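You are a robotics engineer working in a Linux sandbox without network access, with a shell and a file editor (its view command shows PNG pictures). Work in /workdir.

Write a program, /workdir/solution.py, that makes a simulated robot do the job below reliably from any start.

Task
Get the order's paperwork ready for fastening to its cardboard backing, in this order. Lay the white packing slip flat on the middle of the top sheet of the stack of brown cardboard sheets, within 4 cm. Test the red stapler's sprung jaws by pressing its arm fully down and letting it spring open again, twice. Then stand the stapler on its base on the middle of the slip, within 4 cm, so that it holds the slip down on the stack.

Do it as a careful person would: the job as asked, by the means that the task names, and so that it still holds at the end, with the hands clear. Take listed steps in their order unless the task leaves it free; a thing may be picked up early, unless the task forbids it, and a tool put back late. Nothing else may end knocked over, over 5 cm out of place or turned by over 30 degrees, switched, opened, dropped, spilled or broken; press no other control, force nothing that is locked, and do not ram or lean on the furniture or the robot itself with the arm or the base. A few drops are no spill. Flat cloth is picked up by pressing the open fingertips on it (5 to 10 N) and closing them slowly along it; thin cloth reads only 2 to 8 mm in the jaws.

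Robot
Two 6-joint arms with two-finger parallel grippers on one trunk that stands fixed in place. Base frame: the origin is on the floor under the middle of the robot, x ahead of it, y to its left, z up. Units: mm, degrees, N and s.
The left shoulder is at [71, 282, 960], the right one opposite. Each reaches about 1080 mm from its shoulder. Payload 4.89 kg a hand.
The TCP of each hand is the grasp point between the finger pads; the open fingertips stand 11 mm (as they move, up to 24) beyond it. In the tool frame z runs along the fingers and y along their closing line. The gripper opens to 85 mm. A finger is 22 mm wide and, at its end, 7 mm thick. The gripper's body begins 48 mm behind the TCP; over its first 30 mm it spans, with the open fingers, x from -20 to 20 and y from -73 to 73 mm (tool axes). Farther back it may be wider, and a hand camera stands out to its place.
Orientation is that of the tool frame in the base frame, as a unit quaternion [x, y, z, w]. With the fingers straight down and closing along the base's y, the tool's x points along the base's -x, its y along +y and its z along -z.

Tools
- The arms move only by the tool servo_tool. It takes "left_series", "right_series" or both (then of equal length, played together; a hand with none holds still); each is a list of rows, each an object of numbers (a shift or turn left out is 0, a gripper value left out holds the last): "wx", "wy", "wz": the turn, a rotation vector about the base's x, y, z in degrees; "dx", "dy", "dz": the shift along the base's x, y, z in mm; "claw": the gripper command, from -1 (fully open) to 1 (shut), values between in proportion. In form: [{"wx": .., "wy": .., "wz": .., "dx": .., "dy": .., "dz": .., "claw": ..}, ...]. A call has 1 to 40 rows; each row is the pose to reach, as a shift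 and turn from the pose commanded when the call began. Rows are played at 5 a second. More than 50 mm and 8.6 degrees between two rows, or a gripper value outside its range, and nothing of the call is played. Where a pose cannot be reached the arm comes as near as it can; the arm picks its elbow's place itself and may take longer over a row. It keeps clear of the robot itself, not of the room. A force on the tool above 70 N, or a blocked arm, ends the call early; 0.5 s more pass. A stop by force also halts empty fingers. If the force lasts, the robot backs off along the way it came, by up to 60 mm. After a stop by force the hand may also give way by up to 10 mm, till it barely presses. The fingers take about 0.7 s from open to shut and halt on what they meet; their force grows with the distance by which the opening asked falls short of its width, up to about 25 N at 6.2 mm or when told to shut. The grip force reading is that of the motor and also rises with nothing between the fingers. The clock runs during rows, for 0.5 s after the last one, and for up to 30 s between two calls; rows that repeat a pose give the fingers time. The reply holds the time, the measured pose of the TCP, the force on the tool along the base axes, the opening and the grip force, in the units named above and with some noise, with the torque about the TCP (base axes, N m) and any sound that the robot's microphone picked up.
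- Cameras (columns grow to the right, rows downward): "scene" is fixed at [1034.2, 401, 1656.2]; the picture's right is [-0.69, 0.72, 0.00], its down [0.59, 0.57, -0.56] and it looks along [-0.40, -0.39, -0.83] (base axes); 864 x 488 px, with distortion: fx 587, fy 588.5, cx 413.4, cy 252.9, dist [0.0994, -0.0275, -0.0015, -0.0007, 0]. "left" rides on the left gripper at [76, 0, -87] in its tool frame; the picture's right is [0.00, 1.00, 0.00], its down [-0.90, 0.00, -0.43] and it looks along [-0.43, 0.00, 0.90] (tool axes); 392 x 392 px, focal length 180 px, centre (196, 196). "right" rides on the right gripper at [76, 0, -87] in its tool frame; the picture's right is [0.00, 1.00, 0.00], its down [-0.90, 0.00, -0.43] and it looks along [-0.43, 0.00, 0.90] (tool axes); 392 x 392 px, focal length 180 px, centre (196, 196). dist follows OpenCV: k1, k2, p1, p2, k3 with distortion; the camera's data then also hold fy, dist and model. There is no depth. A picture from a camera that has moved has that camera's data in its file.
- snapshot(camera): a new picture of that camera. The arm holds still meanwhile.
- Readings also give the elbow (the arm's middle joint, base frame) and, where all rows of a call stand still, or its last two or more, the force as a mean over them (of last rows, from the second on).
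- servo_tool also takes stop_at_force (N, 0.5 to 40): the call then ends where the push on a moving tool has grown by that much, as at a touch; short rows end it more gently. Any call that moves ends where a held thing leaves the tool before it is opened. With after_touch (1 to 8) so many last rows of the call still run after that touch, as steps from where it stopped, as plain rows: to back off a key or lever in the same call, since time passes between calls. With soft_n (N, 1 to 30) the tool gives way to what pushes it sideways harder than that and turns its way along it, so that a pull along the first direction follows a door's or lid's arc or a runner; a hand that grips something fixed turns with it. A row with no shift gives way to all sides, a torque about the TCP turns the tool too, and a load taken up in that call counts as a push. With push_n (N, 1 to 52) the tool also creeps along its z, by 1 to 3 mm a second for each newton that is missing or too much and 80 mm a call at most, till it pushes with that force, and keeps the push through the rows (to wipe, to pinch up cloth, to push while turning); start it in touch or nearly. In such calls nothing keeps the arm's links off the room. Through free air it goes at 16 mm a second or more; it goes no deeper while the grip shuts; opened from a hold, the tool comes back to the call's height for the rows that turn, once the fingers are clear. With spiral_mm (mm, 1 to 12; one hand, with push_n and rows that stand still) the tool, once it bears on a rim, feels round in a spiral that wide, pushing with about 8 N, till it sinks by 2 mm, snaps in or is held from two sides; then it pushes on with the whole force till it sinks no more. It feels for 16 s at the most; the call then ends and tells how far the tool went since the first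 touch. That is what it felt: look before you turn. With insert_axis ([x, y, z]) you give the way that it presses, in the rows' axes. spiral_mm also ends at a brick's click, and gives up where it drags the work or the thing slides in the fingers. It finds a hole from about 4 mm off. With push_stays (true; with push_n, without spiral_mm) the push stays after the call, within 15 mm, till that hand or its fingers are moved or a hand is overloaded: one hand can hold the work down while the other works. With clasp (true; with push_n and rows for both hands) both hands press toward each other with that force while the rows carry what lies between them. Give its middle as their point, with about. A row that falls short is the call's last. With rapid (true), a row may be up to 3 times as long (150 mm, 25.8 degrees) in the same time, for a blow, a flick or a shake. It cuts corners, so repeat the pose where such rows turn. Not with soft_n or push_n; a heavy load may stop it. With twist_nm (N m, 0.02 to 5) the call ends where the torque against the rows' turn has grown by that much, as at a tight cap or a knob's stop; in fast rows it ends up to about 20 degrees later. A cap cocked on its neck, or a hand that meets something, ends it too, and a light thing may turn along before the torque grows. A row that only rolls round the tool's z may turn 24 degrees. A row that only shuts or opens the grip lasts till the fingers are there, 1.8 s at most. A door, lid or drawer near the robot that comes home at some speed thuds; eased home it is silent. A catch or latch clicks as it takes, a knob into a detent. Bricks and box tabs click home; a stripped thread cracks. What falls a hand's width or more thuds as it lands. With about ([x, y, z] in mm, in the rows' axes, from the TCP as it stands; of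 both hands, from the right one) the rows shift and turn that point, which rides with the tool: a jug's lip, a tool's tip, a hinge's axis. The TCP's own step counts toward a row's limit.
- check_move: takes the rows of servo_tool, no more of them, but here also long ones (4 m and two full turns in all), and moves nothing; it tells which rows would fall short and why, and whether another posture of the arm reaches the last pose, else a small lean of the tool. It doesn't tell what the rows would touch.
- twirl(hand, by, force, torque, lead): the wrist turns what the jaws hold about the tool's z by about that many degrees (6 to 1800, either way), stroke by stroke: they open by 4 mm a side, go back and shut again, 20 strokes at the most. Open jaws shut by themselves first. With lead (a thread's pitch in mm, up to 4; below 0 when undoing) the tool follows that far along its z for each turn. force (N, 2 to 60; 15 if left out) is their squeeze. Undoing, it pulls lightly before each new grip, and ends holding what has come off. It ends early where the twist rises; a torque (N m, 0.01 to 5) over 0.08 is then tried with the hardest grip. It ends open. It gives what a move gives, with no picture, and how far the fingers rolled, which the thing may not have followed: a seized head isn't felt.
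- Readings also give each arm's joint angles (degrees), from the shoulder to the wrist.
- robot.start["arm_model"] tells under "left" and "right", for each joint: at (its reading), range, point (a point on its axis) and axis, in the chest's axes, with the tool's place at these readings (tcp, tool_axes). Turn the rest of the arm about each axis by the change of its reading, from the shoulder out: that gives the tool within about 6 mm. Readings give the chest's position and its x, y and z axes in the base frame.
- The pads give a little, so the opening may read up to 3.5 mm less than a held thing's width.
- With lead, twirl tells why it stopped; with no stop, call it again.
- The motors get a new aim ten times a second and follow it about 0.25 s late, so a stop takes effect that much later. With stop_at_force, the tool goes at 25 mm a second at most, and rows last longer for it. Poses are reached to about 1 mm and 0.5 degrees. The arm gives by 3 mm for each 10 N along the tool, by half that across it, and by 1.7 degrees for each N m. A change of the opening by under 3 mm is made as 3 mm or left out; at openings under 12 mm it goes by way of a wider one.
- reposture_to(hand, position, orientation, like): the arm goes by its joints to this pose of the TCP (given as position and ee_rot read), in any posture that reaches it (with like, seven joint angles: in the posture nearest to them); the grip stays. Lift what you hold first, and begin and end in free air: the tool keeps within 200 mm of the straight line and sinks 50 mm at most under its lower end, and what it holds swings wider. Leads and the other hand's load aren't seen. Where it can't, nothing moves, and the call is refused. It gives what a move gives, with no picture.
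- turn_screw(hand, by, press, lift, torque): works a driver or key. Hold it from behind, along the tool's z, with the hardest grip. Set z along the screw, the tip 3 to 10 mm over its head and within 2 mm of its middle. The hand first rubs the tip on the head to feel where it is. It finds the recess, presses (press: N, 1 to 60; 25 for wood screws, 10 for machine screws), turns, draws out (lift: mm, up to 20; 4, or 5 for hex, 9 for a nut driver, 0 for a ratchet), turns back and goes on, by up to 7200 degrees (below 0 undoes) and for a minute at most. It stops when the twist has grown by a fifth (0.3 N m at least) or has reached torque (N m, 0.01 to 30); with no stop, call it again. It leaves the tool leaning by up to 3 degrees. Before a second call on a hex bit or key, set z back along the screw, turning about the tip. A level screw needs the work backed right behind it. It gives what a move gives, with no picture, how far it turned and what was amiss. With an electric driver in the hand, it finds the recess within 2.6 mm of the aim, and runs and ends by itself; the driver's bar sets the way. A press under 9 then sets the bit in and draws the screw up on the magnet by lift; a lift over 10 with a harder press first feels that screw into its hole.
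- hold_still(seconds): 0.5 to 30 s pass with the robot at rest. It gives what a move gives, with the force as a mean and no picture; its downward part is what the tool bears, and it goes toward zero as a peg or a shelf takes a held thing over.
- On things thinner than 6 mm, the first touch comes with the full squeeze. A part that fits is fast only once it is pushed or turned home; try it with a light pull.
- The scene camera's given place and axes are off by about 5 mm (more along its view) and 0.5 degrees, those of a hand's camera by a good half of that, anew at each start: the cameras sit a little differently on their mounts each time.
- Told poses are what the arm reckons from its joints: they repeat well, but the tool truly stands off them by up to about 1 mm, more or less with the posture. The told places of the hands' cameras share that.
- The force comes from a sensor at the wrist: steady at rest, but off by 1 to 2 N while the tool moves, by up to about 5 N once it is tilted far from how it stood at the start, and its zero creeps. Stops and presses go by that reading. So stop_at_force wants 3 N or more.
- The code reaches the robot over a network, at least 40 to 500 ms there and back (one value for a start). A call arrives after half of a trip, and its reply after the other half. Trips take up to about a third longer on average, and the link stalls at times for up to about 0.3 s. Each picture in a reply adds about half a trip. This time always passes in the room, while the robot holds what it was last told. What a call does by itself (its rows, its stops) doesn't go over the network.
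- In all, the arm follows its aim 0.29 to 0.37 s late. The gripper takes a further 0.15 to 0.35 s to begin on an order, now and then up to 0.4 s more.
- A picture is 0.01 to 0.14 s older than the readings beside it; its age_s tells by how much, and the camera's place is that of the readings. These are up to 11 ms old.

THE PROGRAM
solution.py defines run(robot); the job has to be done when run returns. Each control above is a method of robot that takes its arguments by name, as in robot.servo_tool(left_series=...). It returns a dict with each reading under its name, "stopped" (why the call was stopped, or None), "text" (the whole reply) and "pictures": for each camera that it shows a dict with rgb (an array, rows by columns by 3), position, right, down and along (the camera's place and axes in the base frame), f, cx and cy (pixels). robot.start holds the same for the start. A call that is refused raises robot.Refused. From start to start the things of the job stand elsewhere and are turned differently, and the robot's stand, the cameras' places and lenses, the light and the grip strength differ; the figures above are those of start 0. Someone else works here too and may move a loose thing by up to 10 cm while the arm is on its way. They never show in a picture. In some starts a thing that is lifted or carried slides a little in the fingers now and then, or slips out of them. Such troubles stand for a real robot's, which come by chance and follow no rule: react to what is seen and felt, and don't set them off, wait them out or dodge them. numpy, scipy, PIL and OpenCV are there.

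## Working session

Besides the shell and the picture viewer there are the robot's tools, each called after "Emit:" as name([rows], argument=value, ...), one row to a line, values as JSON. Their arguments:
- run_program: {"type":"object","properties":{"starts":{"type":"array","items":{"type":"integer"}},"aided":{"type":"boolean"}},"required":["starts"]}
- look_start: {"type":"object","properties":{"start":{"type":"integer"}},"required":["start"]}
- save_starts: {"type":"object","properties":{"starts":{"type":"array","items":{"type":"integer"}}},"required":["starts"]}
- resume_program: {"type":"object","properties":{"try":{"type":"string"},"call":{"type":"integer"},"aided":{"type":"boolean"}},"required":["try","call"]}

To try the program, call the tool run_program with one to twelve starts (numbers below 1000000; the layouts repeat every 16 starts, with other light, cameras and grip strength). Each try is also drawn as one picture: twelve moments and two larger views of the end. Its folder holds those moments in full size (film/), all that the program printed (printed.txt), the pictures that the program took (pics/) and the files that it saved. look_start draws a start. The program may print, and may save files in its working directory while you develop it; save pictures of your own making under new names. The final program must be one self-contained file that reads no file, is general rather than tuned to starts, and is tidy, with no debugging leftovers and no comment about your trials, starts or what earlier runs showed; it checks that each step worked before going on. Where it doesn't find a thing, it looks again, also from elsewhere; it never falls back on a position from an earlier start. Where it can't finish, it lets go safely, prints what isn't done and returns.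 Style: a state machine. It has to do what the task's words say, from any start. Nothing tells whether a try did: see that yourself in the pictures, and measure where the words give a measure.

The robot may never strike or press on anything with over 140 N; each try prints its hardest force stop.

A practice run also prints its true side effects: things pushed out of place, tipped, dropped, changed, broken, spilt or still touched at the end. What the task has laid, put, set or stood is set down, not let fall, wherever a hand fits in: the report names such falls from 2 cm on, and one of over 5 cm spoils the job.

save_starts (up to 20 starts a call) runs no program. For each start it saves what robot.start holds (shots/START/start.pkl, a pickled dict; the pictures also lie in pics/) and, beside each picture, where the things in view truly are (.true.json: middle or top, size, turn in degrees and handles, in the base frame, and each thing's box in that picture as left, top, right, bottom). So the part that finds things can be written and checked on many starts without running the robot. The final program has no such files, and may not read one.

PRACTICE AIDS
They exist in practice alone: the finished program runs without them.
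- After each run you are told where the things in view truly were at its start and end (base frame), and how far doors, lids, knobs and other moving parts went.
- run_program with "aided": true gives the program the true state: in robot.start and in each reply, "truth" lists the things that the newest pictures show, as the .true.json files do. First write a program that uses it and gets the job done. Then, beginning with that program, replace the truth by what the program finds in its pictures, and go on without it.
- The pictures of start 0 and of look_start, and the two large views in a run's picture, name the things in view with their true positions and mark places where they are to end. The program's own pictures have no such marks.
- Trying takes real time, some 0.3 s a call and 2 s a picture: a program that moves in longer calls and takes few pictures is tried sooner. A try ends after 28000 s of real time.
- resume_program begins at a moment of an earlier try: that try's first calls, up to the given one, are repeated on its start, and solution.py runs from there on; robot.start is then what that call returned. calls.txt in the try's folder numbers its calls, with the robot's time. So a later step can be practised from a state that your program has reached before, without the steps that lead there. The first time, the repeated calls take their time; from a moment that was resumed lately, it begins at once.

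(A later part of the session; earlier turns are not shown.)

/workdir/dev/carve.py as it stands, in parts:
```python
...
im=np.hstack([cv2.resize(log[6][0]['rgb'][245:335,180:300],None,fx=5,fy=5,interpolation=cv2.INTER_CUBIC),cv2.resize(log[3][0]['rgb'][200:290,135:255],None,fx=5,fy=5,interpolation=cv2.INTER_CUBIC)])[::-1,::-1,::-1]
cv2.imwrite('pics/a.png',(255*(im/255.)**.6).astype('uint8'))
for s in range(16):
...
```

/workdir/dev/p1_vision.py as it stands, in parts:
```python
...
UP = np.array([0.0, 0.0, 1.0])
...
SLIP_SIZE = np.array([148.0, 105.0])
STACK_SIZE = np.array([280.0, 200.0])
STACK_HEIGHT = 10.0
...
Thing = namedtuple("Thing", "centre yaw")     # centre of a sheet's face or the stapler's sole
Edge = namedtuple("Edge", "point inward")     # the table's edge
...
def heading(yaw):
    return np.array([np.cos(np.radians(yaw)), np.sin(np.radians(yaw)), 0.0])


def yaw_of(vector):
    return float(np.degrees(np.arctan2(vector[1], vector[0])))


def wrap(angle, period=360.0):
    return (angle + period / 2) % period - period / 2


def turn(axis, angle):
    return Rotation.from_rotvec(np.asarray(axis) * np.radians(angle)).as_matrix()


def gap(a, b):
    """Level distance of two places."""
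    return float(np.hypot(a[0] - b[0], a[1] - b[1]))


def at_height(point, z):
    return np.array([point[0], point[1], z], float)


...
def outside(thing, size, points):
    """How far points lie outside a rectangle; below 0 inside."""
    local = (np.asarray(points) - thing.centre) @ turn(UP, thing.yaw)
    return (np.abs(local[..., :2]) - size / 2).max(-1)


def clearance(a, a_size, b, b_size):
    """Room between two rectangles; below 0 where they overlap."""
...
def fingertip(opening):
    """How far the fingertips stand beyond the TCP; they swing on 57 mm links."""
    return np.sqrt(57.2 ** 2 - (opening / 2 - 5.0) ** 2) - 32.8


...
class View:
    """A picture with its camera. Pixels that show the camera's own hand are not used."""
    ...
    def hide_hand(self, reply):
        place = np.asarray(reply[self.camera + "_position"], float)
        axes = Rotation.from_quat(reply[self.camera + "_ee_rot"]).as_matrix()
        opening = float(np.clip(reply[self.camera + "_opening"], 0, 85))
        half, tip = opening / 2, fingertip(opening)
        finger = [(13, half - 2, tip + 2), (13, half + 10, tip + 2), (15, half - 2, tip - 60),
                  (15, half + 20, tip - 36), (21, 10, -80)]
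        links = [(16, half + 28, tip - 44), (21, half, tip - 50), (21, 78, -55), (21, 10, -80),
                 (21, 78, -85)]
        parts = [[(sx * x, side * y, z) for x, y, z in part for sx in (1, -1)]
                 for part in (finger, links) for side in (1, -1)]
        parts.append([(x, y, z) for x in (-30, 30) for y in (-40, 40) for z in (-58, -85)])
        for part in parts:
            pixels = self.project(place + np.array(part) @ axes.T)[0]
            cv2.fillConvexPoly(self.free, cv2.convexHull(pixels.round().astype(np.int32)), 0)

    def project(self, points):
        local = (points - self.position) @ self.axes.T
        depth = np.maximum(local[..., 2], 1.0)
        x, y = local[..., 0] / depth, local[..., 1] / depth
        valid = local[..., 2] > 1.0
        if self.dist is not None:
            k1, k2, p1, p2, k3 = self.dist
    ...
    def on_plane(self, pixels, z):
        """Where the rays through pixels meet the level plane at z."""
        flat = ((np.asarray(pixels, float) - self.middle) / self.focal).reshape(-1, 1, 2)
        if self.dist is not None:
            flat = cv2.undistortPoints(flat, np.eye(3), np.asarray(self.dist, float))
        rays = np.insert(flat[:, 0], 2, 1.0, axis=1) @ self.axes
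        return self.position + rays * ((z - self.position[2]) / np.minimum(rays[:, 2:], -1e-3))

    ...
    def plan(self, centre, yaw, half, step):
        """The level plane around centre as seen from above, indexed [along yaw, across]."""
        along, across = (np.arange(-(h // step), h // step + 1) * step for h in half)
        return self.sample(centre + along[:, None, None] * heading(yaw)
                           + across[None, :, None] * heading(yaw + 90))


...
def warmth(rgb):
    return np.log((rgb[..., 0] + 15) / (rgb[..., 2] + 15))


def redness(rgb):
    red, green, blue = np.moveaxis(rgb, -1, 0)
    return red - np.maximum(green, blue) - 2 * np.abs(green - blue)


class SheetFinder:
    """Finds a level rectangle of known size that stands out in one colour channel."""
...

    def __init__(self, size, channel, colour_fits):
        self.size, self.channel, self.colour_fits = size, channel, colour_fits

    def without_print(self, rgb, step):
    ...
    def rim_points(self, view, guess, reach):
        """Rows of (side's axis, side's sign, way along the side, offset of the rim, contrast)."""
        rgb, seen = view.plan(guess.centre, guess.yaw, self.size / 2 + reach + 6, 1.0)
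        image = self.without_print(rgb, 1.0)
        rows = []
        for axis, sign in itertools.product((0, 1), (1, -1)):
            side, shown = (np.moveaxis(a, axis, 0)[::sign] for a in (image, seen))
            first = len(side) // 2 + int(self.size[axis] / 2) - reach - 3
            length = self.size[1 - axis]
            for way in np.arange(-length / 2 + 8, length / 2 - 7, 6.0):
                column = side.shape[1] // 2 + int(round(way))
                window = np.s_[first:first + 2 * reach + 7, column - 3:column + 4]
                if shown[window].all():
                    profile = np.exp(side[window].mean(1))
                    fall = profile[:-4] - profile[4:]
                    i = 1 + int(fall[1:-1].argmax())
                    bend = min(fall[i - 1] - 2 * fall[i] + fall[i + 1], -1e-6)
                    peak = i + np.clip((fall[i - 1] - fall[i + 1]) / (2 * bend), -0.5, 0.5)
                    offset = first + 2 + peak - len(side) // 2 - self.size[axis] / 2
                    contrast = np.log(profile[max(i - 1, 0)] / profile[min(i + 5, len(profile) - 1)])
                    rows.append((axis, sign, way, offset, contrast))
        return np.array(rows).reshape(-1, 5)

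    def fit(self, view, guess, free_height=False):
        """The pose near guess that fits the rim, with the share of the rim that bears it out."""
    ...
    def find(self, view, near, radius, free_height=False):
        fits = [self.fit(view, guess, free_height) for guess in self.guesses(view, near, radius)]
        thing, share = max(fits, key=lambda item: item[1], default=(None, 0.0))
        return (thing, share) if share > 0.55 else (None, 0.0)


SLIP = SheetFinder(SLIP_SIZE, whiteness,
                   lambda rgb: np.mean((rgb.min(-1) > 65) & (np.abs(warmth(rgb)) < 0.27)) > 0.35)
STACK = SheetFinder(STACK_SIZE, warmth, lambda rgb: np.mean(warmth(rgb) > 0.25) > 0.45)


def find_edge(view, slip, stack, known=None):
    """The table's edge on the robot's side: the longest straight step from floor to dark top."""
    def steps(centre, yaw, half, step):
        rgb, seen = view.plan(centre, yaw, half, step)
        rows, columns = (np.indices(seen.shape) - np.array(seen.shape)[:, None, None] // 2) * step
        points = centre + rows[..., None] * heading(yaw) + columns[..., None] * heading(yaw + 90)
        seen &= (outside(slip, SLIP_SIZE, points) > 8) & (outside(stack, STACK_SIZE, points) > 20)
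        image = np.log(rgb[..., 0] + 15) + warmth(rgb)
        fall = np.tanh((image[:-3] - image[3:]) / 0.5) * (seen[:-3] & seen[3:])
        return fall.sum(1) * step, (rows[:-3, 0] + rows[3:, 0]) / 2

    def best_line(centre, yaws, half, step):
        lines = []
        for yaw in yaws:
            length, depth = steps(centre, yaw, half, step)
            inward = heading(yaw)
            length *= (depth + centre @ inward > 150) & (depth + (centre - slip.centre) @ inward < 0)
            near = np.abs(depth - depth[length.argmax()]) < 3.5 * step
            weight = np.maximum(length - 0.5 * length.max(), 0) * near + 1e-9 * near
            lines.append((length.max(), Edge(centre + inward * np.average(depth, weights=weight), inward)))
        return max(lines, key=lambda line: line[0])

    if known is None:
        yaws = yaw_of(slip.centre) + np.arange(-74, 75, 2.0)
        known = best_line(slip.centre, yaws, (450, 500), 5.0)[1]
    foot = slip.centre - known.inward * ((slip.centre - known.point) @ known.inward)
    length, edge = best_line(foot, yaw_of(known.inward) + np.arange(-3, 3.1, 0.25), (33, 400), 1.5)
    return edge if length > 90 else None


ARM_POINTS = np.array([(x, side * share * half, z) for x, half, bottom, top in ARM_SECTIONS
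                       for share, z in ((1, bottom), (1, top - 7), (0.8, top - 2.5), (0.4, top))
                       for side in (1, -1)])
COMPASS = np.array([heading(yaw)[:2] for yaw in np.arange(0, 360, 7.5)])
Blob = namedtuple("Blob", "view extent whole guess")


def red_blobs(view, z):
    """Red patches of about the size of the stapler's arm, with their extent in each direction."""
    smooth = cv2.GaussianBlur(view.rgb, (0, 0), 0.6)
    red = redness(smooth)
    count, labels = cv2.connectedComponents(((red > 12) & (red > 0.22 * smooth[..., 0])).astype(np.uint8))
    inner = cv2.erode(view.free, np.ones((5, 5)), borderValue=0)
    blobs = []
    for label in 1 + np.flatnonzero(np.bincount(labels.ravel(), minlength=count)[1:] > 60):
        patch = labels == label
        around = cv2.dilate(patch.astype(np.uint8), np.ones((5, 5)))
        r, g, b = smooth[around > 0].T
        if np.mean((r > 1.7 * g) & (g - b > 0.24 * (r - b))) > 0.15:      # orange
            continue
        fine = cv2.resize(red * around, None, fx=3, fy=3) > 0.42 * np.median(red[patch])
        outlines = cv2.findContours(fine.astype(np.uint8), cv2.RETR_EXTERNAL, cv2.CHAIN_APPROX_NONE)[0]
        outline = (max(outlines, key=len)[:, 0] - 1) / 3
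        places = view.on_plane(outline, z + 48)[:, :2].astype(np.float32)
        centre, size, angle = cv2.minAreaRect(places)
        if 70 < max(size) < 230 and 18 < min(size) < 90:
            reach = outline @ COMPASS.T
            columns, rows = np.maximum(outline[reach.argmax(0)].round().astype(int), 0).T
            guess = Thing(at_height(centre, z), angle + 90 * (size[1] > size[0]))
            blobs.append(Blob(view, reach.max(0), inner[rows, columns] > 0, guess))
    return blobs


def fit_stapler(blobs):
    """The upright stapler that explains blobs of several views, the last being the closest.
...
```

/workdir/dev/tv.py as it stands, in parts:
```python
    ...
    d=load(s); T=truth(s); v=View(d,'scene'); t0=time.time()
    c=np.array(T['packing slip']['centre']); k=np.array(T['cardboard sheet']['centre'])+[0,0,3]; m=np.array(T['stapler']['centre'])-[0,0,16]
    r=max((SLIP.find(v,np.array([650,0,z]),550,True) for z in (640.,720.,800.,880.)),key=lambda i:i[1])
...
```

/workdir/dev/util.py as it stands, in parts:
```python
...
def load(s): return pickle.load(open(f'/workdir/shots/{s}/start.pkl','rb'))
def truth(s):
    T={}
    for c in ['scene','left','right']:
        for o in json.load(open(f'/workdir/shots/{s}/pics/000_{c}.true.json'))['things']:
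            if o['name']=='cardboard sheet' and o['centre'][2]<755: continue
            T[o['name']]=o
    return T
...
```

```bash
cd /workdir && cat > dev/t2.py <<'EOF'
import sys,time; sys.path.insert(0,'/workdir/dev')
from util import load,truth,pickle
from p1_vision import *
for s in [1,2,12,15,6]:
    d=load(s); T=truth(s); v=View(d,'scene'); c=np.array(T['packing slip']['centre'])
    for yaw in (44,45,46,-40):
        rgb,seen=v.plan(c,yaw,(450,500),5.)
        image=np.log(rgb[...,0]+15)+warmth(rgb)
        f=np.tanh((image[:-3]-image[3:])/.5)*(seen[:-3]&seen[3:])
        L=f.sum(1)*5
        print(s,yaw,L[55:76].round().astype(int))
EOF
python3 dev/t2.py | head -12
```

```text
1 44 [ -14 -139 -140 -154 -100  -46   14   26   37  -19  -79 -205 -249 -114
  112  336  329  199   -3  -69  -44]
1 45 [  35  -98 -159 -176 -110  -23    7   15   20  -27 -139 -212 -221  -28
  275  349  390   46  -22  -60  -44]
1 46 [  22  -25 -141 -182 -118  -50    4   12   -6  -64 -169 -184  -40  147
  264  254  213   57  -20  -40  -35]
1 -40 [ 290  363  399  323  159   20  -18   54   80  109  143  144  113   85
   57   42   16   -2  -12  -29 -101]
2 44 [  85   96   95   57   38   50   48   57   54   59   49   88  134   66
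   69   40   30  -85 -144 -136  -42]
2 45 [  98   83   54   28   39   29   45   42   53   51   70   78   33   88
   83  161   28 -117 -138 -122  -30]
```

```bash
cd /workdir && python3 - <<'EOF'
s=open('dev/p1_vision.py').read()
a=s.index('def find_edge'); b=s.index('ARM_POINTS =')
s=s[:a]+'''def find_edge(view, slip, stack, known=None):
    """The table's edge between the slip and the robot: a long straight step near the slip."""
    step = 2.0
    rgb, seen = view.plan(slip.centre, 0, (480, 480), step)
    cells = np.moveaxis(np.indices(seen.shape) - len(seen) // 2, 0, -1)
    points = slip.centre + np.insert(cells * step, 2, 0, axis=-1)
    seen &= (outside(slip, SLIP_SIZE, points) > 4) & (outside(stack, STACK_SIZE, points) > 15)
    image = cv2.GaussianBlur(np.dstack([np.log(rgb[..., 0] + 15), 2.5 * warmth(rgb)]), (0, 0), 1.2)
    slopes = np.stack(np.gradient(image, axis=(0, 1)), -1)
    stronger = np.linalg.norm(slopes, axis=-1).argmax(-1)
    slope = np.where(stronger[..., None] == 0, slopes[:, :, 0], slopes[:, :, 1])
    fixed = (slope * 1000).astype(np.int16)
    rim = cv2.Canny(fixed[..., 1].copy(), fixed[..., 0].copy(), 35, 60, L2gradient=True) > 0
    rim &= cv2.erode(seen.astype(np.uint8), np.ones((7, 7))) > 0
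    points, facing = points[rim], np.degrees(np.arctan2(slope[rim][:, 1], slope[rim][:, 0]))

    best, merit = None, -np.inf
    middle, spread = (yaw_of(slip.centre), 75) if known is None else (yaw_of(known.inward), 4)
    for yaw in middle + np.arange(-spread, spread, 0.5):
        inward = heading(yaw)
        along = points[np.abs(wrap(facing - yaw, 180)) < 12]
        inside = (slip.centre - along) @ inward
        levels = np.arange(2.0, slip.centre @ inward - 175, step)
        if known is not None:
            levels = levels[np.abs(levels - (slip.centre - known.point) @ known.inward) < 25]
        members = np.abs(inside - levels[:, None]) < 2.5
        length = members.sum(1) * step
        score = np.where(length > 130, length - 1.5 * levels, -np.inf)
        if len(score) and score.max() > merit:
            best, merit = along[members[score.argmax()]], score.max()
    if best is None:
        return None
    point = best.mean(0)
    normal = np.cross(UP, np.linalg.svd(best - point, full_matrices=False)[2][0])
    return Edge(point, normal * np.sign(normal @ point))


'''+s[b:]
open('dev/p1_vision.py','w').write(s)
EOF
python3 dev/tv.py $(seq 0 15) | sed 's/slip.*edge/edge/; s/stapler.*//' | paste - - - -
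cat > dev/t2.py <<'EOF'
import sys,time; sys.path.insert(0,'/workdir/dev')
from util import load,truth,pickle
from p1_vision import *
np.set_printoptions(precision=1,suppress=True,linewidth=200)
ims=[]
for s in range(16):
    d=load(s); T=truth(s); v=View(d,'left'); c=np.array(T['packing slip']['centre']); k=np.array(T['cardboard sheet']['centre'])+[0,0,3]
    sl,sh=SLIP.find(v,c+[10,10,15],130,True); st,s2=STACK.find(v,k+[10,10,0],130)
    e=sl and find_edge(v,sl,Thing(k,-45))
    print(s,sl and (sl.centre-c,round(sl.yaw,1)),round(sh,2),st and st.centre-k,round(s2,2),e and (round((sl.centre-e.point)@e.inward),round(yaw_of(e.inward),1)))
    if s<2: im=v.rgb[...,::-1].copy(); im[v.free==0]+=[0,50,0]; ims.append(im)
cv2.imwrite('pics/a.png',np.hstack(ims).clip(0,255).astype('uint8'))
EOF
python3 dev/t2.py
```

```text
0 edge (99, 44.9) 	1 edge (99, 45.0) 	2 edge (98, 45.1) 	3 edge (98, 44.6) 
4 edge (98, 44.4) 	5 edge (98, 44.6) 	6 edge (100, 44.4) 	7 edge (98, 45.0) 
8 edge (98, 45.8) 	9 edge (98, 45.1) 	10 edge (98, 44.8) 	11 edge (99, 44.8) 
12 edge (97, 44.9) 	13 edge (98, 44.7) 	14 edge (98, 44.5) 	15 edge (98, 44.7) 
0 (array([ 0.3, -1.2,  6.3]), np.float64(45.0)) 1.0 [-8.7 -0.5  0. ] 0.62 (98, 45.0)
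1 (array([ 0.8, -2. ,  0.9]), np.float64(44.7)) 1.0 None 0.0 (98, 44.4)
2 None 0.0 None 0.0 None
3 None 0.0 [-1.  8.  0.] 0.72 None
4 (array([-1.6,  6.5,  6.5]), np.float64(45.1)) 0.8 [-10.8   6.1   0. ] 0.57 (98, 45.1)
5 (array([0.7, 3. , 2.5]), np.float64(44.8)) 0.59 None 0.0 None
6 (array([-2.8, -0.5,  7.2]), np.float64(45.4)) 1.0 [-11.4   3.1   0. ] 0.7 (99, 45.5)
7 (array([ 1.7, -2.2,  5.2]), np.float64(45.0)) 1.0 [1.9 7.2 0. ] 0.7 (99, 45.1)
8 (array([ 1.7, -1.6,  0.6]), np.float64(45.0)) 1.0 None 0.0 (98, 45.0)
9 None 0.0 [-7.8  1.1  0. ] 0.57 None
10 (array([ 2. ,  1.2, -0.9]), np.float64(44.9)) 0.89 [-6.4  5.   0. ] 0.55 (98, 45.0)
11 (array([0.3, 3.5, 2.8]), np.float64(44.9)) 1.0 [-2.7 11.   0. ] 0.55 (98, 45.0)
12 (array([0.8, 3.8, 0.1]), np.float64(45.0)) 1.0 None 0.0 (98, 45.0)
13 (array([ 3.6, -1.6,  1.3]), np.float64(45.2)) 1.0 None 0.0 (98, 45.2)
14 None 0.0 [-1.8 -3.6  0. ] 0.74 None
15 (array([1.3, 8.1, 3.7]), np.float64(45.0)) 0.58 [-2.2 10.1  0. ] 0.7 (97, 45.3)
```

View /workdir/pics/a.png

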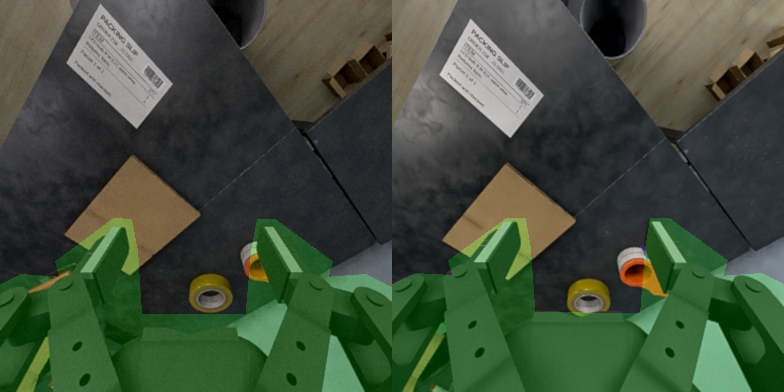

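```bash
cd /workdir && python3 - <<'EOF'
s=open('dev/p1_vision.py').read()
s=s.replace('''        finger = [(13, half - 2, tip + 2), (13, half + 10, tip + 2), (15, half - 2, tip - 60),
                  (15, half + 20, tip - 36), (21, 10, -80)]
        links = [(16, half + 28, tip - 44), (21, half, tip - 50), (21, 78, -55), (21, 10, -80),
                 (21, 78, -85)]''','''        finger = [(13, half - 2, tip + 2), (13, half + 10, tip + 2), (14, half - 2, tip - 55),
                  (15, half + 18, tip - 40)]
        links = [(17, half + 28, tip - 44), (21, half, tip - 48), (21, 78, -55), (21, 10, -85),
                 (21, 78, -85)]''')
s=s.replace('''        for part in parts:
            pixels = self.project(place + np.array(part) @ axes.T)[0]
            cv2.fillConvexPoly(self.free, cv2.convexHull(pixels.round().astype(np.int32)), 0)
''','''        for part in parts:
            self.hide(place + np.array(part) @ axes.T)

    def hide(self, points):
        self.free[self.silhouette(points)] = 0

    def silhouette(self, points):
        pixels = np.clip(self.project(points)[0], -9999, 9999).round().astype(np.int32)
        return cv2.fillConvexPoly(np.zeros_like(self.free), cv2.convexHull(pixels), 1) > 0
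''')
s=s.replace('''    def __init__(self, size, channel, colour_fits):
        self.size, self.channel, self.colour_fits = size, channel, colour_fits
''','''    def __init__(self, size, thickness, channel, colour_fits):
        self.size, self.thickness = size, thickness
        self.channel, self.colour_fits = channel, colour_fits
''')
s=s.replace('''        rows = []
        for axis, sign in itertools.product((0, 1), (1, -1)):
''','''        eye = (view.position - guess.centre) @ turn(UP, guess.yaw)
        rows = []
        for axis, sign in itertools.product((0, 1), (1, -1)):
            flank = max(sign * eye[axis] - self.size[axis] / 2, 0) * self.thickness / (eye[2] + self.thickness)
''')
s=s.replace("len(side) // 2 - self.size[axis] / 2\n","len(side) // 2 - self.size[axis] / 2 - flank\n")
s=s.replace("SheetFinder(SLIP_SIZE, whiteness","SheetFinder(SLIP_SIZE, 0.0, whiteness").replace("SheetFinder(STACK_SIZE, warmth","SheetFinder(STACK_SIZE, STACK_HEIGHT, warmth")
s=s.replace('''        return (thing, share) if share > 0.55 else (None, 0.0)
''','''        return (thing, share) if share > 0.5 else (None, 0.0)

    def follow(self, view, last):
        """The sheet where it was last seen, or else near there."""
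        thing, share = self.fit(view, last)
        if share < 0.6:
            found, found_share = self.find(view, last.centre, 150)
            thing = found if found_share > share else thing if share > 0.3 else None
        return thing
''')
s=s.replace('''def red_blobs(view, z):
    """Red patches of about the size of the stapler's arm, with their extent in each direction."""
    smooth = cv2.GaussianBlur(view.rgb, (0, 0), 0.6)
    red = redness(smooth)
    count, labels = cv2.connectedComponents(((red > 12) & (red > 0.22 * smooth[..., 0])).astype(np.uint8))
''','''def red_parts(view):
    smooth = cv2.GaussianBlur(view.rgb, (0, 0), 0.6)
    red = redness(smooth)
    return smooth, red, (red > 12) & (red > 0.22 * smooth[..., 0])


def red_blobs(view, z):
    """Red patches of about the size of the stapler's arm, with their extent in each direction."""
    smooth, red, mask = red_parts(view)
    count, labels = cv2.connectedComponents(mask.astype(np.uint8))
''')
s+='''
def stapler_points(stapler, points=ARM_POINTS):
    return stapler.centre + points @ turn(UP, stapler.yaw).T


def stapler_outline(stapler):
    """Points that enclose the whole stapler with a margin."""
    base = np.array([(x, y, z) for x in (-80, 80) for y in (-23, 23) for z in (0, 10)])
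    return stapler_points(stapler, np.vstack([base, ARM_POINTS * [1.1, 1.3, 1.05]]))


def stapler_overlap(view, stapler):
    """How well the red in a picture covers the arm of a stapler at this pose, from 0 to 1."""
    expected = view.silhouette(stapler_points(stapler)) & (view.free > 0)
    around = cv2.dilate(expected.astype(np.uint8), np.ones((81, 81))) & view.free
    red = red_parts(view)[2] & (around > 0)
    return (red & expected).sum() / max((red | expected).sum(), 1)


'''
open('dev/p1_vision.py','w').write(s)
EOF
cat > dev/p2_motion.py <<'EOF'
# ---------------------------------------------------------------- moving

Pose = namedtuple("Pose", "position axes")


class Setback(Exception):
    """A step did not work out; the state machine looks afresh and tries again."""


def tool_axes(along, closing):
    closing = closing - along * (closing @ along)
    closing = closing / np.linalg.norm(closing)
    return np.stack([np.cross(closing, along), closing, along], 1)


def upright(yaw):
    """Fingers straight down, with the camera behind them as seen along yaw."""
    return tool_axes(-UP, heading(yaw + 90))


def shifted(pose, shift):
    return Pose(pose.position + shift, pose.axes)


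def backed(pose, way):
    return shifted(pose, -way * pose.axes[:, 2])


def carried(pose, thing, goal):
    """The hand's pose once the thing it has hold of has gone to goal."""
    spin = turn(UP, goal.yaw - thing.yaw)
    return Pose(goal.centre + spin @ (pose.position - thing.centre), spin @ pose.axes)


def turn_between(a, b):
    return np.degrees(Rotation.from_matrix(b @ a.T).as_rotvec())


def between(start, poses, step, turn_step):
    """Evenly spaced poses from start through poses."""
    result = []
    for pose in poses:
        shift, spin = pose.position - start.position, turn_between(start.axes, pose.axes)
        count = int(np.ceil(max(np.linalg.norm(shift) / step, np.linalg.norm(spin) / turn_step, 1)))
        result += [Pose(start.position + shift * share, turn(spin, share) @ start.axes)
                   for share in np.arange(1, count + 1) / count]
        start = pose
    return result


def lowest_tip(axes):
    """The lowest point of the shut fingertips, from the TCP."""
    side = np.clip(-axes[2, :2] / 0.15, -1, 1)
    return axes @ np.array([11 * side[0], 7 * side[1], fingertip(0)])


class Arm:
    """Kinematics from the robot's own arm model, for choosing among tool poses."""

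    def __init__(self, start, name):
        model = start["arm_model"][name]
        chest, origin = np.array(start["chest axes"]).T, np.array(start["chest position"])
        self.used = [i for i, axis in enumerate(model["axis"]) if any(axis)]
        self.zero = np.array(model["at"])[self.used]
        self.limits = np.array(model["range"])[self.used] + [4, -4]
        self.limits[2, 0] = 14      # never with the elbow quite stretched
        self.points = np.array(model["point"])[self.used] @ chest.T + origin
        self.axes = np.array(model["axis"])[self.used] @ chest.T
        self.axes /= np.linalg.norm(self.axes, axis=1)[:, None]
        self.tool = Pose(chest @ model["tcp"] + origin, chest @ np.array(model["tool_axes"]).T)

    def forward(self, angles):
        spin, shift, points, axes = np.eye(3), np.zeros(3), [], []
        turns = Rotation.from_rotvec(self.axes * np.radians(angles - self.zero)[:, None]).as_matrix()
        for joint, point, axis in zip(turns, self.points, self.axes):
            points.append(spin @ point + shift)
            axes.append(spin @ axis)
            shift, spin = shift + spin @ (point - joint @ point), spin @ joint
        return Pose(spin @ self.tool.position + shift, spin @ self.tool.axes), np.array(points), np.array(axes)

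    def solve(self, pose, angles, floor):
        """Joint angles near the given ones for a pose, with the wrist above floor; else None."""
        for _ in range(20):
            tool, points, axes = self.forward(angles)
            miss = np.append(pose.position - tool.position,
                             300 * np.radians(turn_between(tool.axes, pose.axes)))
            if np.linalg.norm(miss) < 1:
                return angles if points[2:5, 2].min() > floor else None
            jacobian = np.vstack([np.cross(axes, tool.position - points).T, 300 * axes.T])
            change = np.degrees(jacobian.T @ np.linalg.solve(jacobian @ jacobian.T + 25 * np.eye(6), miss))
            angles = np.clip(angles + change * min(1, 15 / np.abs(change).max()), *self.limits.T)
        return None

    def follows(self, angles, poses, floor):
        angles = np.asarray(angles, float)[self.used]
        for pose in between(self.forward(angles)[0], poses, 80, 20):
            angles = self.solve(pose, angles, floor)
            if angles is None:
                return False
        return True


class Rig:
    """The robot with its newest readings."""

    def __init__(self, robot):
        self.robot, self.readings = robot, dict(robot.start)

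    def call(self, tool, **arguments):
        try:
            reply = getattr(self.robot, tool)(**arguments)
        except self.robot.Refused as refusal:
            raise Setback(f"{tool} was refused: {refusal}") from refusal
        self.readings.update(reply)
        return reply

    def view(self, camera):
        self.call("snapshot", camera=camera)
        return View(self.readings, camera)


class Hand:
    def __init__(self, rig, name):
        self.rig, self.name = rig, name
        self.arm = Arm(rig.robot.start, name)
        shoulder = self.arm.points[0]
        self.home = Pose(shoulder + [340, np.sign(shoulder[1]) * 100, 130], upright(0))
        self.floor = -np.inf        # the wrist's joints stay above this height

    def reading(self, name):
        return self.rig.readings[f"{self.name}_{name}"]

    @property
    def pose(self):
        return Pose(np.array(self.reading("position"), float),
                    Rotation.from_quat(self.reading("ee_rot")).as_matrix())

    @property
    def opening(self):
        return self.reading("opening")

    @property
    def upward_force(self):
        return self.reading("ft_force")[2]

    def bearing(self, point):
        return yaw_of(point - self.arm.points[0])

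    def view(self):
        return self.rig.view(self.name)

    def series(self, base, poses, opening=None):
        rows = []
        for pose in poses:
            values = np.append(pose.position - base.position, turn_between(base.axes, pose.axes))
            rows.append(dict(zip(("dx", "dy", "dz", "wx", "wy", "wz"), map(float, values))))
            if opening is not None:
                rows[-1]["claw"] = 1 - 2 * float(opening) / 85
        return {self.name + "_series": rows}

    def can_go(self, poses):
        """Whether the arm can run through poses, clear of the table and of the robot itself."""
        if not self.arm.follows(self.reading("joint angles"), poses, self.floor):
            return False
        rows = self.series(self.pose, between(self.pose, poses, 400, 50)[:40])
        try:
            return "fall short" not in self.rig.robot.check_move(**rows)["text"]
        except self.rig.robot.Refused:
            return False

    def route(self, poses, height):
        """A way over the things on the table and on through poses, or None."""
        here, there = self.pose, poses[0]
        if gap(here.position, there.position) < 130 and np.linalg.norm(turn_between(here.axes, there.axes)) < 45:
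            ways = [[]]
        else:
            ways = []
        rise, descent = (Pose(at_height(p.position, max(p.position[2], height)), p.axes) for p in (here, there))
        middle = (rise.position + descent.position) / 2
        ways += [[rise, descent], [rise, Pose(middle, upright(self.bearing(middle))), descent],
                 [rise, self.home, descent]]
        return next((way + [there] for way in ways if self.can_go(way + list(poses))), None)

    def play(self, poses, opening=None, step=40.0, turn_step=7.0, settle=0, **options):
        """Runs through poses; returns why the robot stopped early, or None."""
        base = self.pose
        rows = between(base, poses, step, turn_step) + [poses[-1]] * settle
        while rows:
            now, rows = rows[:40], rows[40:]
            stopped = self.rig.call("servo_tool", **self.series(base, now, opening), **options)["stopped"]
            if stopped:
                return stopped
            base = now[-1]
        return None

    def go(self, *poses, **options):
        """Runs through poses and makes sure that the hand got there."""
        stopped = self.play(poses, **options)
        if stopped or np.linalg.norm(self.pose.position - poses[-1].position) > 9:
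            raise Setback(f"the {self.name} hand did not get where it should: {stopped or 'fell short'}")

    def grip(self, opening):
        self.play([self.pose], opening=opening, settle=2)

    def feel(self, pose, force=3.5, step=2.0):
        """Goes slowly toward pose; returns whether the hand met something on the way."""
        return self.play([pose], step=step, stop_at_force=force) is not None

    def touch_down(self, height, spread, force=3.0):
        """Lowers the TCP till it touches, which is expected within spread of height."""
        for _ in range(3):
            here = self.pose
            if not self.feel(Pose(at_height(here.position, height - spread), here.axes), force):
                break
            if self.pose.position[2] < height + spread:
                return self.pose.position[2]
            if here.position[2] - self.pose.position[2] < 1.5:
                break
        raise Setback(f"the {self.name} hand felt no surface at the expected height")


EOF
cat > dev/p3_job.py <<'EOF'
# ---------------------------------------------------------------- the job

TRAVEL_HEIGHT = 170.0       # of the TCP over the table on long ways
OVERHANG = 43.0             # of the slip over the table's edge when it is taken
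BITE = 3.0                  # the TCP's way in from the slip's rim when it is held
DRAG_OPENING = 38.0
STAPLER_OPENING = 62.0
STAPLER_GRIP_HEIGHT = 47.0
PRESS_POINT = np.array([44.0, 0.0, 56.5])       # on the stapler's arm, from the middle of its sole
GOOD_ENOUGH = 24.0          # off the middle, of the 40 that are allowed
MAX_SETBACKS = 12
MAX_STEPS = 80

SlipPlan = namedtuple("SlipPlan", "hand place tilt")


class Job:
    """The state machine. Each state is a method that returns the next state."""

    def __init__(self, robot):
        self.rig = Rig(robot)
        self.hands = [Hand(self.rig, name) for name in ("left", "right")]
        self.table = None           # height of the table's top
        self.slip = self.stack = self.stapler = self.edge = None
        self.blobs = []             # recent sightings of the stapler
        self.plan = None            # how the slip is to be taken
        self.holder = None          # the hand that has a thing in its fingers
        self.held = None            # the stapler and the hand's pose as it was taken
        self.laid = self.stood = False
        self.presses = self.setbacks = 0

    def run(self):
        state = self.survey
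        for _ in range(MAX_STEPS):
            print(f"{self.rig.readings['time']:6.1f} s  {state.__name__}")
            try:
                state = state()
            except Setback as setback:
                print("setback:", setback)
                self.setbacks += 1
                state = self.recover
            if state is None or self.setbacks > MAX_SETBACKS:
                break
        if state is not None:
            self.give_up()

    # ------------------------------------------------------------ getting about

    def set_table(self, height):
        self.table = height
        for hand in self.hands:
            hand.floor = height + 75
        self.stack = self.stack and Thing(at_height(self.stack.centre, height + STACK_HEIGHT), self.stack.yaw)
        self.slip = self.slip and Thing(self.resting(self.slip.centre), self.slip.yaw)

    def resting(self, point):
        """The place on the table or the stack where something at point rests."""
        on_stack = self.stack is not None and outside(self.stack, STACK_SIZE, point) < 0
        return at_height(point, self.table + STACK_HEIGHT * on_stack)

    def other(self, hand):
        return self.hands[hand is self.hands[0]]

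    def route(self, hand, poses):
        return hand.route(poses, -np.inf if self.table is None else self.table + TRAVEL_HEIGHT)

    def travel(self, hand, pose, opening=None):
        way = self.route(hand, [pose])
        if way is None:
            raise Setback(f"no clear way for the {hand.name} hand")
        hand.go(*way, opening=opening)

    def park(self, hand):
        if np.linalg.norm(hand.pose.position - hand.home.position) > 20:
            self.travel(hand, hand.home, opening=85)

    def look_down(self, point, yaw=None, height=200.0):
        """A picture from over a place, by whichever hand gets there."""
        for hand in sorted(self.hands, key=lambda h: gap(h.arm.points[0], point)):
            self.park(self.other(hand))
            bearing = hand.bearing(point)
            for lean, facing in ((0, bearing if yaw is None else yaw), (0, bearing), (20, bearing), (35, bearing)):
                axes = turn(heading(facing - 90), lean) @ upright(facing)
                way = self.route(hand, [Pose(point - axes @ [-50, 0, height], axes)])
                if way:
                    hand.go(*way, opening=85)
                    return hand.view()
        return None

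    def views(self, near=None):
        """Pictures from one place after another, for as long as the caller needs more."""
        yield self.rig.view("scene")
        for hand in self.hands:
            self.park(hand)
        yield self.rig.view("scene")
        level = self.hands[0].home.position[2] - 300 if self.table is None else self.table
        places = [(x, y, level) for x in (450, 700, 900) for y in (250, 0, -250)]
        if near is not None:
            places = [near] + sorted(places, key=lambda place: gap(place, near))
        for place in places:
            view = self.look_down(np.array(place, float), height=240)
            if view is not None:
                yield view

    # ------------------------------------------------------------ finding things

    def middle(self, view, z):
        """Middle and radius of the part of the work area that a picture shows."""
        if view.camera == "scene":
            return np.array([680.0, 0.0, z]), 560
        return view.on_plane(view.middle - [0, 60], z)[0], 350

    def spot_slip(self, view, anywhere=False):
        """Updates the slip's place from a picture; returns whether it shows the slip."""
        if self.stapler is not None:
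            view.hide(stapler_outline(self.stapler))
        slip = self.slip and SLIP.follow(view, self.slip)
        if slip is None and anywhere:
            slip = SLIP.find(view, *self.middle(view, self.table + STACK_HEIGHT / 2))[0]
        if slip is None:
            return False
        z = self.resting(slip.centre)[2]
        slip = Thing(view.on_plane(view.project(slip.centre)[0], z)[0], slip.yaw)
        self.slip = SLIP.fit(view, slip)[0] or slip
        return True

    def spot_stack(self, view, anywhere=False):
        stack = self.stack and STACK.follow(view, self.stack)
        if stack is None and anywhere:
            stack = STACK.find(view, *self.middle(view, self.table + STACK_HEIGHT))[0]
        self.stack = stack or self.stack
        return stack is not None

    def spot_stapler(self, view):
        fits = []
        for blob in red_blobs(view, self.table):
            if self.resting(blob.guess.centre)[2] > self.table:
                centre = view.on_plane(view.project(blob.guess.centre + 48 * UP)[0], self.table + 48 + STACK_HEIGHT)[0]
                blob = blob._replace(guess=Thing(centre - 48 * UP, blob.guess.yaw))
            stapler, misfit, margin = fit_stapler([blob])
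            earlier = [old for old in self.blobs if gap(old.guess.centre, blob.guess.centre) < 30
                       and abs(wrap(old.guess.yaw - blob.guess.yaw, 180)) < 12][-2:]
            if earlier:
                stapler, _, margin = fit_stapler(earlier + [blob])
            size = np.ptp(blob.extent[::len(COMPASS) // 2]) + np.hypot(*np.ptp(view.project(stapler_points(stapler))[0], axis=0))
            size = np.hypot(*np.ptp(view.project(stapler_points(stapler))[0], axis=0))
            print("   # stapler", view.camera, stapler.centre.round(1), round(stapler.yaw, 1), "misfit", round(misfit, 2), "size", round(size), "margin", round(margin, 1), "whole", blob.whole.mean().round(2))
            if misfit < 0.8 + 0.012 * size and blob.whole.mean() > 0.5:
                fits.append((misfit, stapler, earlier + [blob]))
        if fits:
            _, self.stapler, self.blobs = min(fits, key=lambda fit: fit[0])
        return bool(fits)

    def seek(self, name, spot, last):
        """Looks for a thing till it is found, also from elsewhere."""
        if not any(spot(view) for view in self.views(last and last.centre)):
            self.setbacks += 4
            raise Setback(f"the {name} is nowhere to be seen")

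    def seek_slip(self):
        self.seek("slip", lambda view: self.spot_slip(view, True), self.slip)

    def seek_stack(self):
        self.seek("stack", lambda view: self.spot_stack(view, True), self.stack)

    def seek_stapler(self):
        self.seek("stapler", self.spot_stapler, self.stapler)

    def gauge_table(self, view):
        """The table's height, from how large the slip looks."""
        top = self.hands[0].arm.points[0][2]
        fits = [SLIP.find(view, *self.middle(view, top - below), True) for below in (320, 240, 160, 80)]
        slip = max(fits, key=lambda fit: fit[1])[0]
        if slip is not None:
            self.slip = slip
            self.set_table(slip.centre[2])
        return slip is not None

    # ------------------------------------------------------------ states: the slip

    def survey(self):
        if self.table is None:
            self.seek("slip", self.gauge_table, None)
        self.seek_stack()
        view = self.look_down(self.slip.centre, height=170)
        slip = view and SLIP.find(view, self.slip.centre, 130, True)[0]
        if slip is None:
            self.table = None
            raise Setback("the slip was not seen from close by")
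        self.slip = slip
        self.set_table(slip.centre[2])
        self.edge = find_edge(view, self.slip, self.stack)
        self.seek_stack()
        self.spot_stapler(self.rig.view("scene"))
        return self.plan_slip

    def slip_poses(self, hand, slip, tilt):
        """The hand's poses for taking a slip by the end that lies behind it, and for laying it."""
        ahead = heading(slip.yaw)
        side = 1 if hand.name == "left" else -1

        def pose(thing, way, height, angle):
            along = turn(np.cross(UP, ahead), angle) @ ahead
            rim = thing.centre - ahead * SLIP_SIZE[0] / 2
            return Pose(rim + way * ahead + height * UP, tool_axes(along, side * UP))

        free = SLIP_SIZE[0] - BITE
        way, height = SLIP_SIZE[0] - free * np.cos(np.radians(tilt)), free * np.sin(np.radians(tilt))
        steep = max(tilt, 42)
        return {"over": pose(slip, -24, 110, tilt), "before": pose(slip, -24, 7, tilt),
                "grip": pose(slip, BITE, 7, tilt),
                "lifted": pose(slip, way, height + STACK_HEIGHT + 7, tilt),
                "hover": pose(self.stack, way, height + 7, tilt),
                "resting": pose(self.stack, way, height - 1, tilt),
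                "lower": pose(self.stack, 8, 44, (tilt + steep) / 2),
                "low": pose(self.stack, 2, 35, steep),
                "out": pose(self.stack, -34, 31, steep), "away": pose(self.stack, -40, 110, steep)}

    def plan_slip(self):
        """Chooses a place on the table's edge where a hand can take the slip by its faces."""
        def spot_edge(view):
            self.edge = find_edge(view, self.slip, self.stack)
            return self.edge is not None

        if self.edge is None:
            self.seek("table's edge", spot_edge, self.slip)
        inward = self.edge.inward
        depth = (self.slip.centre - self.edge.point) @ inward
        foot = at_height(self.slip.centre + inward * (SLIP_SIZE[0] / 2 - OVERHANG - depth), self.table)
        along = np.cross(UP, inward)
        along *= np.sign(along @ foot)      # away from the trunk
        options = sorted(itertools.product((28, 34, 42), range(0, 321, 40)), key=lambda o: 30 * o[0] + o[1])
        for hand in sorted(self.hands, key=lambda h: gap(h.arm.points[0], foot + self.stack.centre)):
            self.park(self.other(hand))
            for tilt, way in options:
                place = Thing(foot + along * way, yaw_of(inward))
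                poses = self.slip_poses(hand, place, tilt)
                spare = shifted(poses["before"], -12 * inward - 12 * along - 4 * UP)
                start = Pose(place.centre + 150 * UP, upright(place.yaw))
                if self.route(hand, [start, poses["over"], spare, *list(poses.values())[1:]]):
                    self.plan = SlipPlan(hand, place, tilt)
                    print("   # plan", hand.name, tilt, way, place.centre.round(), "edge", depth.round(1), round(yaw_of(inward), 1))
                    return self.slide_slip
        raise Setback("no hand can take the slip at the table's edge")

    def drag(self, hand, goal, ahead=0.0):
        """One stroke of two fingertips on the slip toward goal; returns whether it was made."""
        slip = self.slip
        facing = slip.yaw + 180 * (abs(wrap(slip.yaw - yaw_of(self.edge.inward))) > 90)
        slip = Thing(slip.centre, facing)
        goal = Thing(at_height(goal.centre, slip.centre[2]), facing + wrap(goal.yaw - facing, 180))
        start = Pose(slip.centre + ahead * heading(facing) + fingertip(DRAG_OPENING) * UP, upright(facing))
        self.travel(hand, shifted(start, 22 * UP), opening=DRAG_OPENING)
        height = hand.touch_down(start.position[2], 14)
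        if slip.centre[2] == self.table and clearance(slip, SLIP_SIZE, self.stack, STACK_SIZE) > 0:
            self.set_table(height - fingertip(DRAG_OPENING))
        seen = SLIP.fit(hand.view(), Thing(self.slip.centre, facing))[0]
        print("   # touch", round(height - fingertip(DRAG_OPENING), 1), seen and (seen.centre - slip.centre).round(1))
        made = seen is not None and gap(seen.centre, slip.centre) < 10
        if made:
            hand.play([hand.pose], settle=3, push_n=4.5)
            slip = Thing(seen.centre, seen.yaw)
            goal = Thing(at_height(goal.centre, slip.centre[2]), goal.yaw)
            hand.play([carried(hand.pose, slip, goal)], step=6, turn_step=2.5, push_n=4.5)
            self.slip = goal
        hand.go(shifted(hand.pose, 12 * UP))
        return made

    def look_at_slip(self, hand):
        """Lifts the hand to where it sees the whole slip, and finds it; returns the picture."""
        for height in (110, 220):
            facing = yaw_of(self.edge.inward)
            self.travel(hand, Pose(self.slip.centre + heading(facing) * 45 + height * UP, upright(facing)))
            view = hand.view()
            if self.spot_slip(view):
                return view
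        self.seek_slip()
        return None

    def slide_slip(self):
        """Slides the slip till its end stands out over the table's edge."""
        hand, place, _ = self.plan
        for _ in range(10):
            view = self.look_at_slip(hand)
            self.edge = view and find_edge(view, self.slip, self.stack, self.edge) or self.edge
            inward = self.edge.inward
            depth = (place.centre - self.edge.point) @ inward
            place = Thing(at_height(place.centre + inward * (SLIP_SIZE[0] / 2 - OVERHANG - depth), self.table),
                          yaw_of(inward))
            miss = (place.centre - self.slip.centre) @ turn(UP, place.yaw)
            print("   # slide", self.slip.centre.round(1), round(self.slip.yaw, 1), miss.round(1), round(place.yaw, 1))
            if view and abs(miss[0]) < 7 and abs(miss[1]) < 14 and abs(wrap(place.yaw - self.slip.yaw, 180)) < 7:
                return self.take_slip
            way = place.centre - self.slip.centre
            way *= min(1.1, 130 / np.linalg.norm(way))
            self.drag(hand, Thing(self.slip.centre + way, place.yaw), ahead=20)
        raise Setback("the slip does not follow the fingertips")

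    def take_slip(self):
        hand, _, tilt = self.plan
        facing = yaw_of(self.edge.inward)
        self.slip = Thing(self.slip.centre, facing + wrap(self.slip.yaw - facing, 180))
        poses = self.slip_poses(hand, self.slip, tilt)
        hand.go(Pose(self.slip.centre + 150 * UP, hand.pose.axes), poses["over"], opening=50)
        hand.go(poses["before"], step=20)
        if hand.feel(poses["grip"], 6, step=5):
            hand.go(poses["before"], poses["over"], step=20)
            raise Setback("the fingers met something at the table's edge")
        hand.grip(0)
        print("   # wedge", hand.opening, hand.reading("ft_force"))
        if hand.opening < 3:        # the flat slip keeps slanted fingers apart
            hand.go(poses["before"], opening=50, step=10)
            hand.go(poses["over"])
            raise Setback("the slip is not between the fingers")
        self.holder = hand
        hand.go(poses["lifted"], step=10)
        print("   # lifted", hand.opening, hand.reading("finger_force"))
        return self.lay_slip

    def lay_slip(self):
        """Rests the slip's far end on the stack, eases the grip and lets the near end down."""
        hand, _, tilt = self.plan
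        for _ in range(4):
            aim = self.stack
            poses = self.slip_poses(hand, self.slip, tilt)
            hand.go(poses["hover"], step=22)
            view = hand.view()
            seen = self.spot_stack(view) or self.spot_stack(self.rig.view("scene"), True)
            print("   # hover", hand.opening, seen, self.stack.centre.round(1), (self.stack.centre - aim.centre).round(1))
            if gap(aim.centre, self.stack.centre) < 6:
                break
        poses = self.slip_poses(hand, self.slip, tilt)
        hand.feel(poses["resting"], 4, step=3)
        hand.grip(13)
        self.holder = None
        hand.go(poses["lower"], step=4, turn_step=2)
        hand.go(poses["low"], opening=20, step=3, turn_step=2)
        finger = hand.pose.axes[2] @ [0, -np.sign(hand.pose.axes[2, 1]) * 17, fingertip(20)]
        height = hand.touch_down(self.stack.centre[2] - finger, 7)
        print("   # lay touch", round(height + finger, 1))
        hand.go(shifted(hand.pose, 2 * UP), Pose(at_height(poses["out"].position, height + 2), hand.pose.axes), step=3)
        hand.go(poses["away"], step=25)
        self.slip = Thing(self.stack.centre, self.slip.yaw)
        return self.check_slip

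    def check_slip(self):
        view = self.look_down(self.stack.centre, yaw_of(self.edge.inward))
        if not (view and self.spot_stack(view)):
            self.seek_stack()
        if not (view and self.spot_slip(view, True)):
            self.seek_slip()
        off = gap(self.slip.centre, self.stack.centre)
        print(f"the slip lies {off:.0f} mm from the middle of the stack")
        self.laid = off < GOOD_ENOUGH
        if self.laid:
            return self.test_stapler if self.presses < 2 else self.take_stapler
        return self.plan_slip

    # ------------------------------------------------------------ states: the stapler

    def stapler_axes(self, stapler, max_roll):
        """Tool axes with the fingers closing across the stapler, the most upright first."""
        ahead, across = heading(stapler.yaw), heading(stapler.yaw + 90)
        options = []
        for hand, flip in itertools.product(self.hands, (0, 180)):
            outward = heading(hand.bearing(stapler.centre))
            pitch_sign, roll_sign = -np.sign(outward @ ahead), np.sign(outward @ across)
            twist = abs(wrap(stapler.yaw + flip - hand.bearing(stapler.centre)))
            for pitch, roll in itertools.product(range(0, 49, 8), range(0, max_roll + 1, 6)):
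                axes = turn(across, pitch * pitch_sign) @ turn(ahead, roll * roll_sign) @ upright(stapler.yaw + flip)
                cost = pitch + 3 * roll + 0.15 * twist + 0.1 * gap(hand.arm.points[0], stapler.centre)
                options.append((cost, hand, axes, roll * roll_sign))
        return [option[1:] for option in sorted(options, key=lambda option: option[0])]

    def approach_stapler(self, plan):
        """Brings an open hand before the stapler, till a close look bears out the plan for it."""
        hand = None
        for _ in range(6):
            aim = self.stapler
            hand, way, pose, extra = plan(aim)
            hand.go(*way, opening=STAPLER_OPENING)
            if not self.spot_stapler(hand.view()):
                self.withdraw(hand)
                self.seek_stapler()
            elif gap(aim.centre, self.stapler.centre) < 14 and abs(wrap(aim.yaw - self.stapler.yaw)) < 8:
                self.stapler = Thing(self.resting(self.stapler.centre), self.stapler.yaw)
                return hand, carried(pose, Thing(self.resting(aim.centre), aim.yaw), self.stapler), extra
        raise Setback("the stapler is not where it was, time and again")

    def first_way(self, stapler, options):
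        """The first of (hand, pose, further poses, extra) that can be run, with the way there."""
        parked = None
        for hand, pose, further, extra in options:
            look = backed(Pose(stapler.centre + STAPLER_GRIP_HEIGHT * UP, pose.axes), 115)
            poses = [look, backed(pose, 40), shifted(pose, 10 * heading(hand.bearing(pose.position))), *further]
            if hand.arm.follows(hand.rig.robot.start[hand.name + "_joint angles"], poses, hand.floor):
                if parked is not self.other(hand):
                    parked = self.other(hand)
                    self.park(parked)
                way = self.route(hand, poses)
                if way:
                    return hand, way, pose, extra
        raise Setback("no hand reaches the stapler")

    def plan_press(self, stapler):
        stapler = Thing(self.resting(stapler.centre), stapler.yaw)

        def options():
            for hand, axes, _ in self.stapler_axes(stapler, 30):
                pose = Pose(stapler_points(stapler, PRESS_POINT) - lowest_tip(axes), axes)
                yield hand, pose, [shifted(pose, -25 * UP), shifted(pose, 25 * UP)], None

        return self.first_way(stapler, options())

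    def test_stapler(self):
        """Presses the arm to its stop and lets it spring open, till that is done twice."""
        self.seek_stapler()
        hand, pose, _ = self.approach_stapler(self.plan_press)
        print("   # press with", hand.name, pose.axes[:, 2].round(2))
        above = shifted(pose, 10 * UP)
        hand.go(backed(above, 30), opening=0, step=20, settle=1)
        while self.presses < 2:
            hand.feel(above, 6, step=5)
            hand.play([hand.pose], settle=2)
            rest = hand.upward_force
            top = hand.touch_down(pose.position[2], 7)
            overlap = stapler_overlap(hand.view(), self.stapler)
            print("   # top", round(top - pose.position[2], 1), "overlap", round(overlap, 2))
            if overlap < 0.6:
                raise Setback("the stapler is not under the fingertips")
            self.press_arm(hand, top, rest)
            self.presses += 1
        hand.go(backed(above, 30), step=20)
        return self.take_stapler

    def press_arm(self, hand, top, rest):
        for stroke in (12, 4, 4, 4, 4, 4):
            before = hand.pose.position[2]
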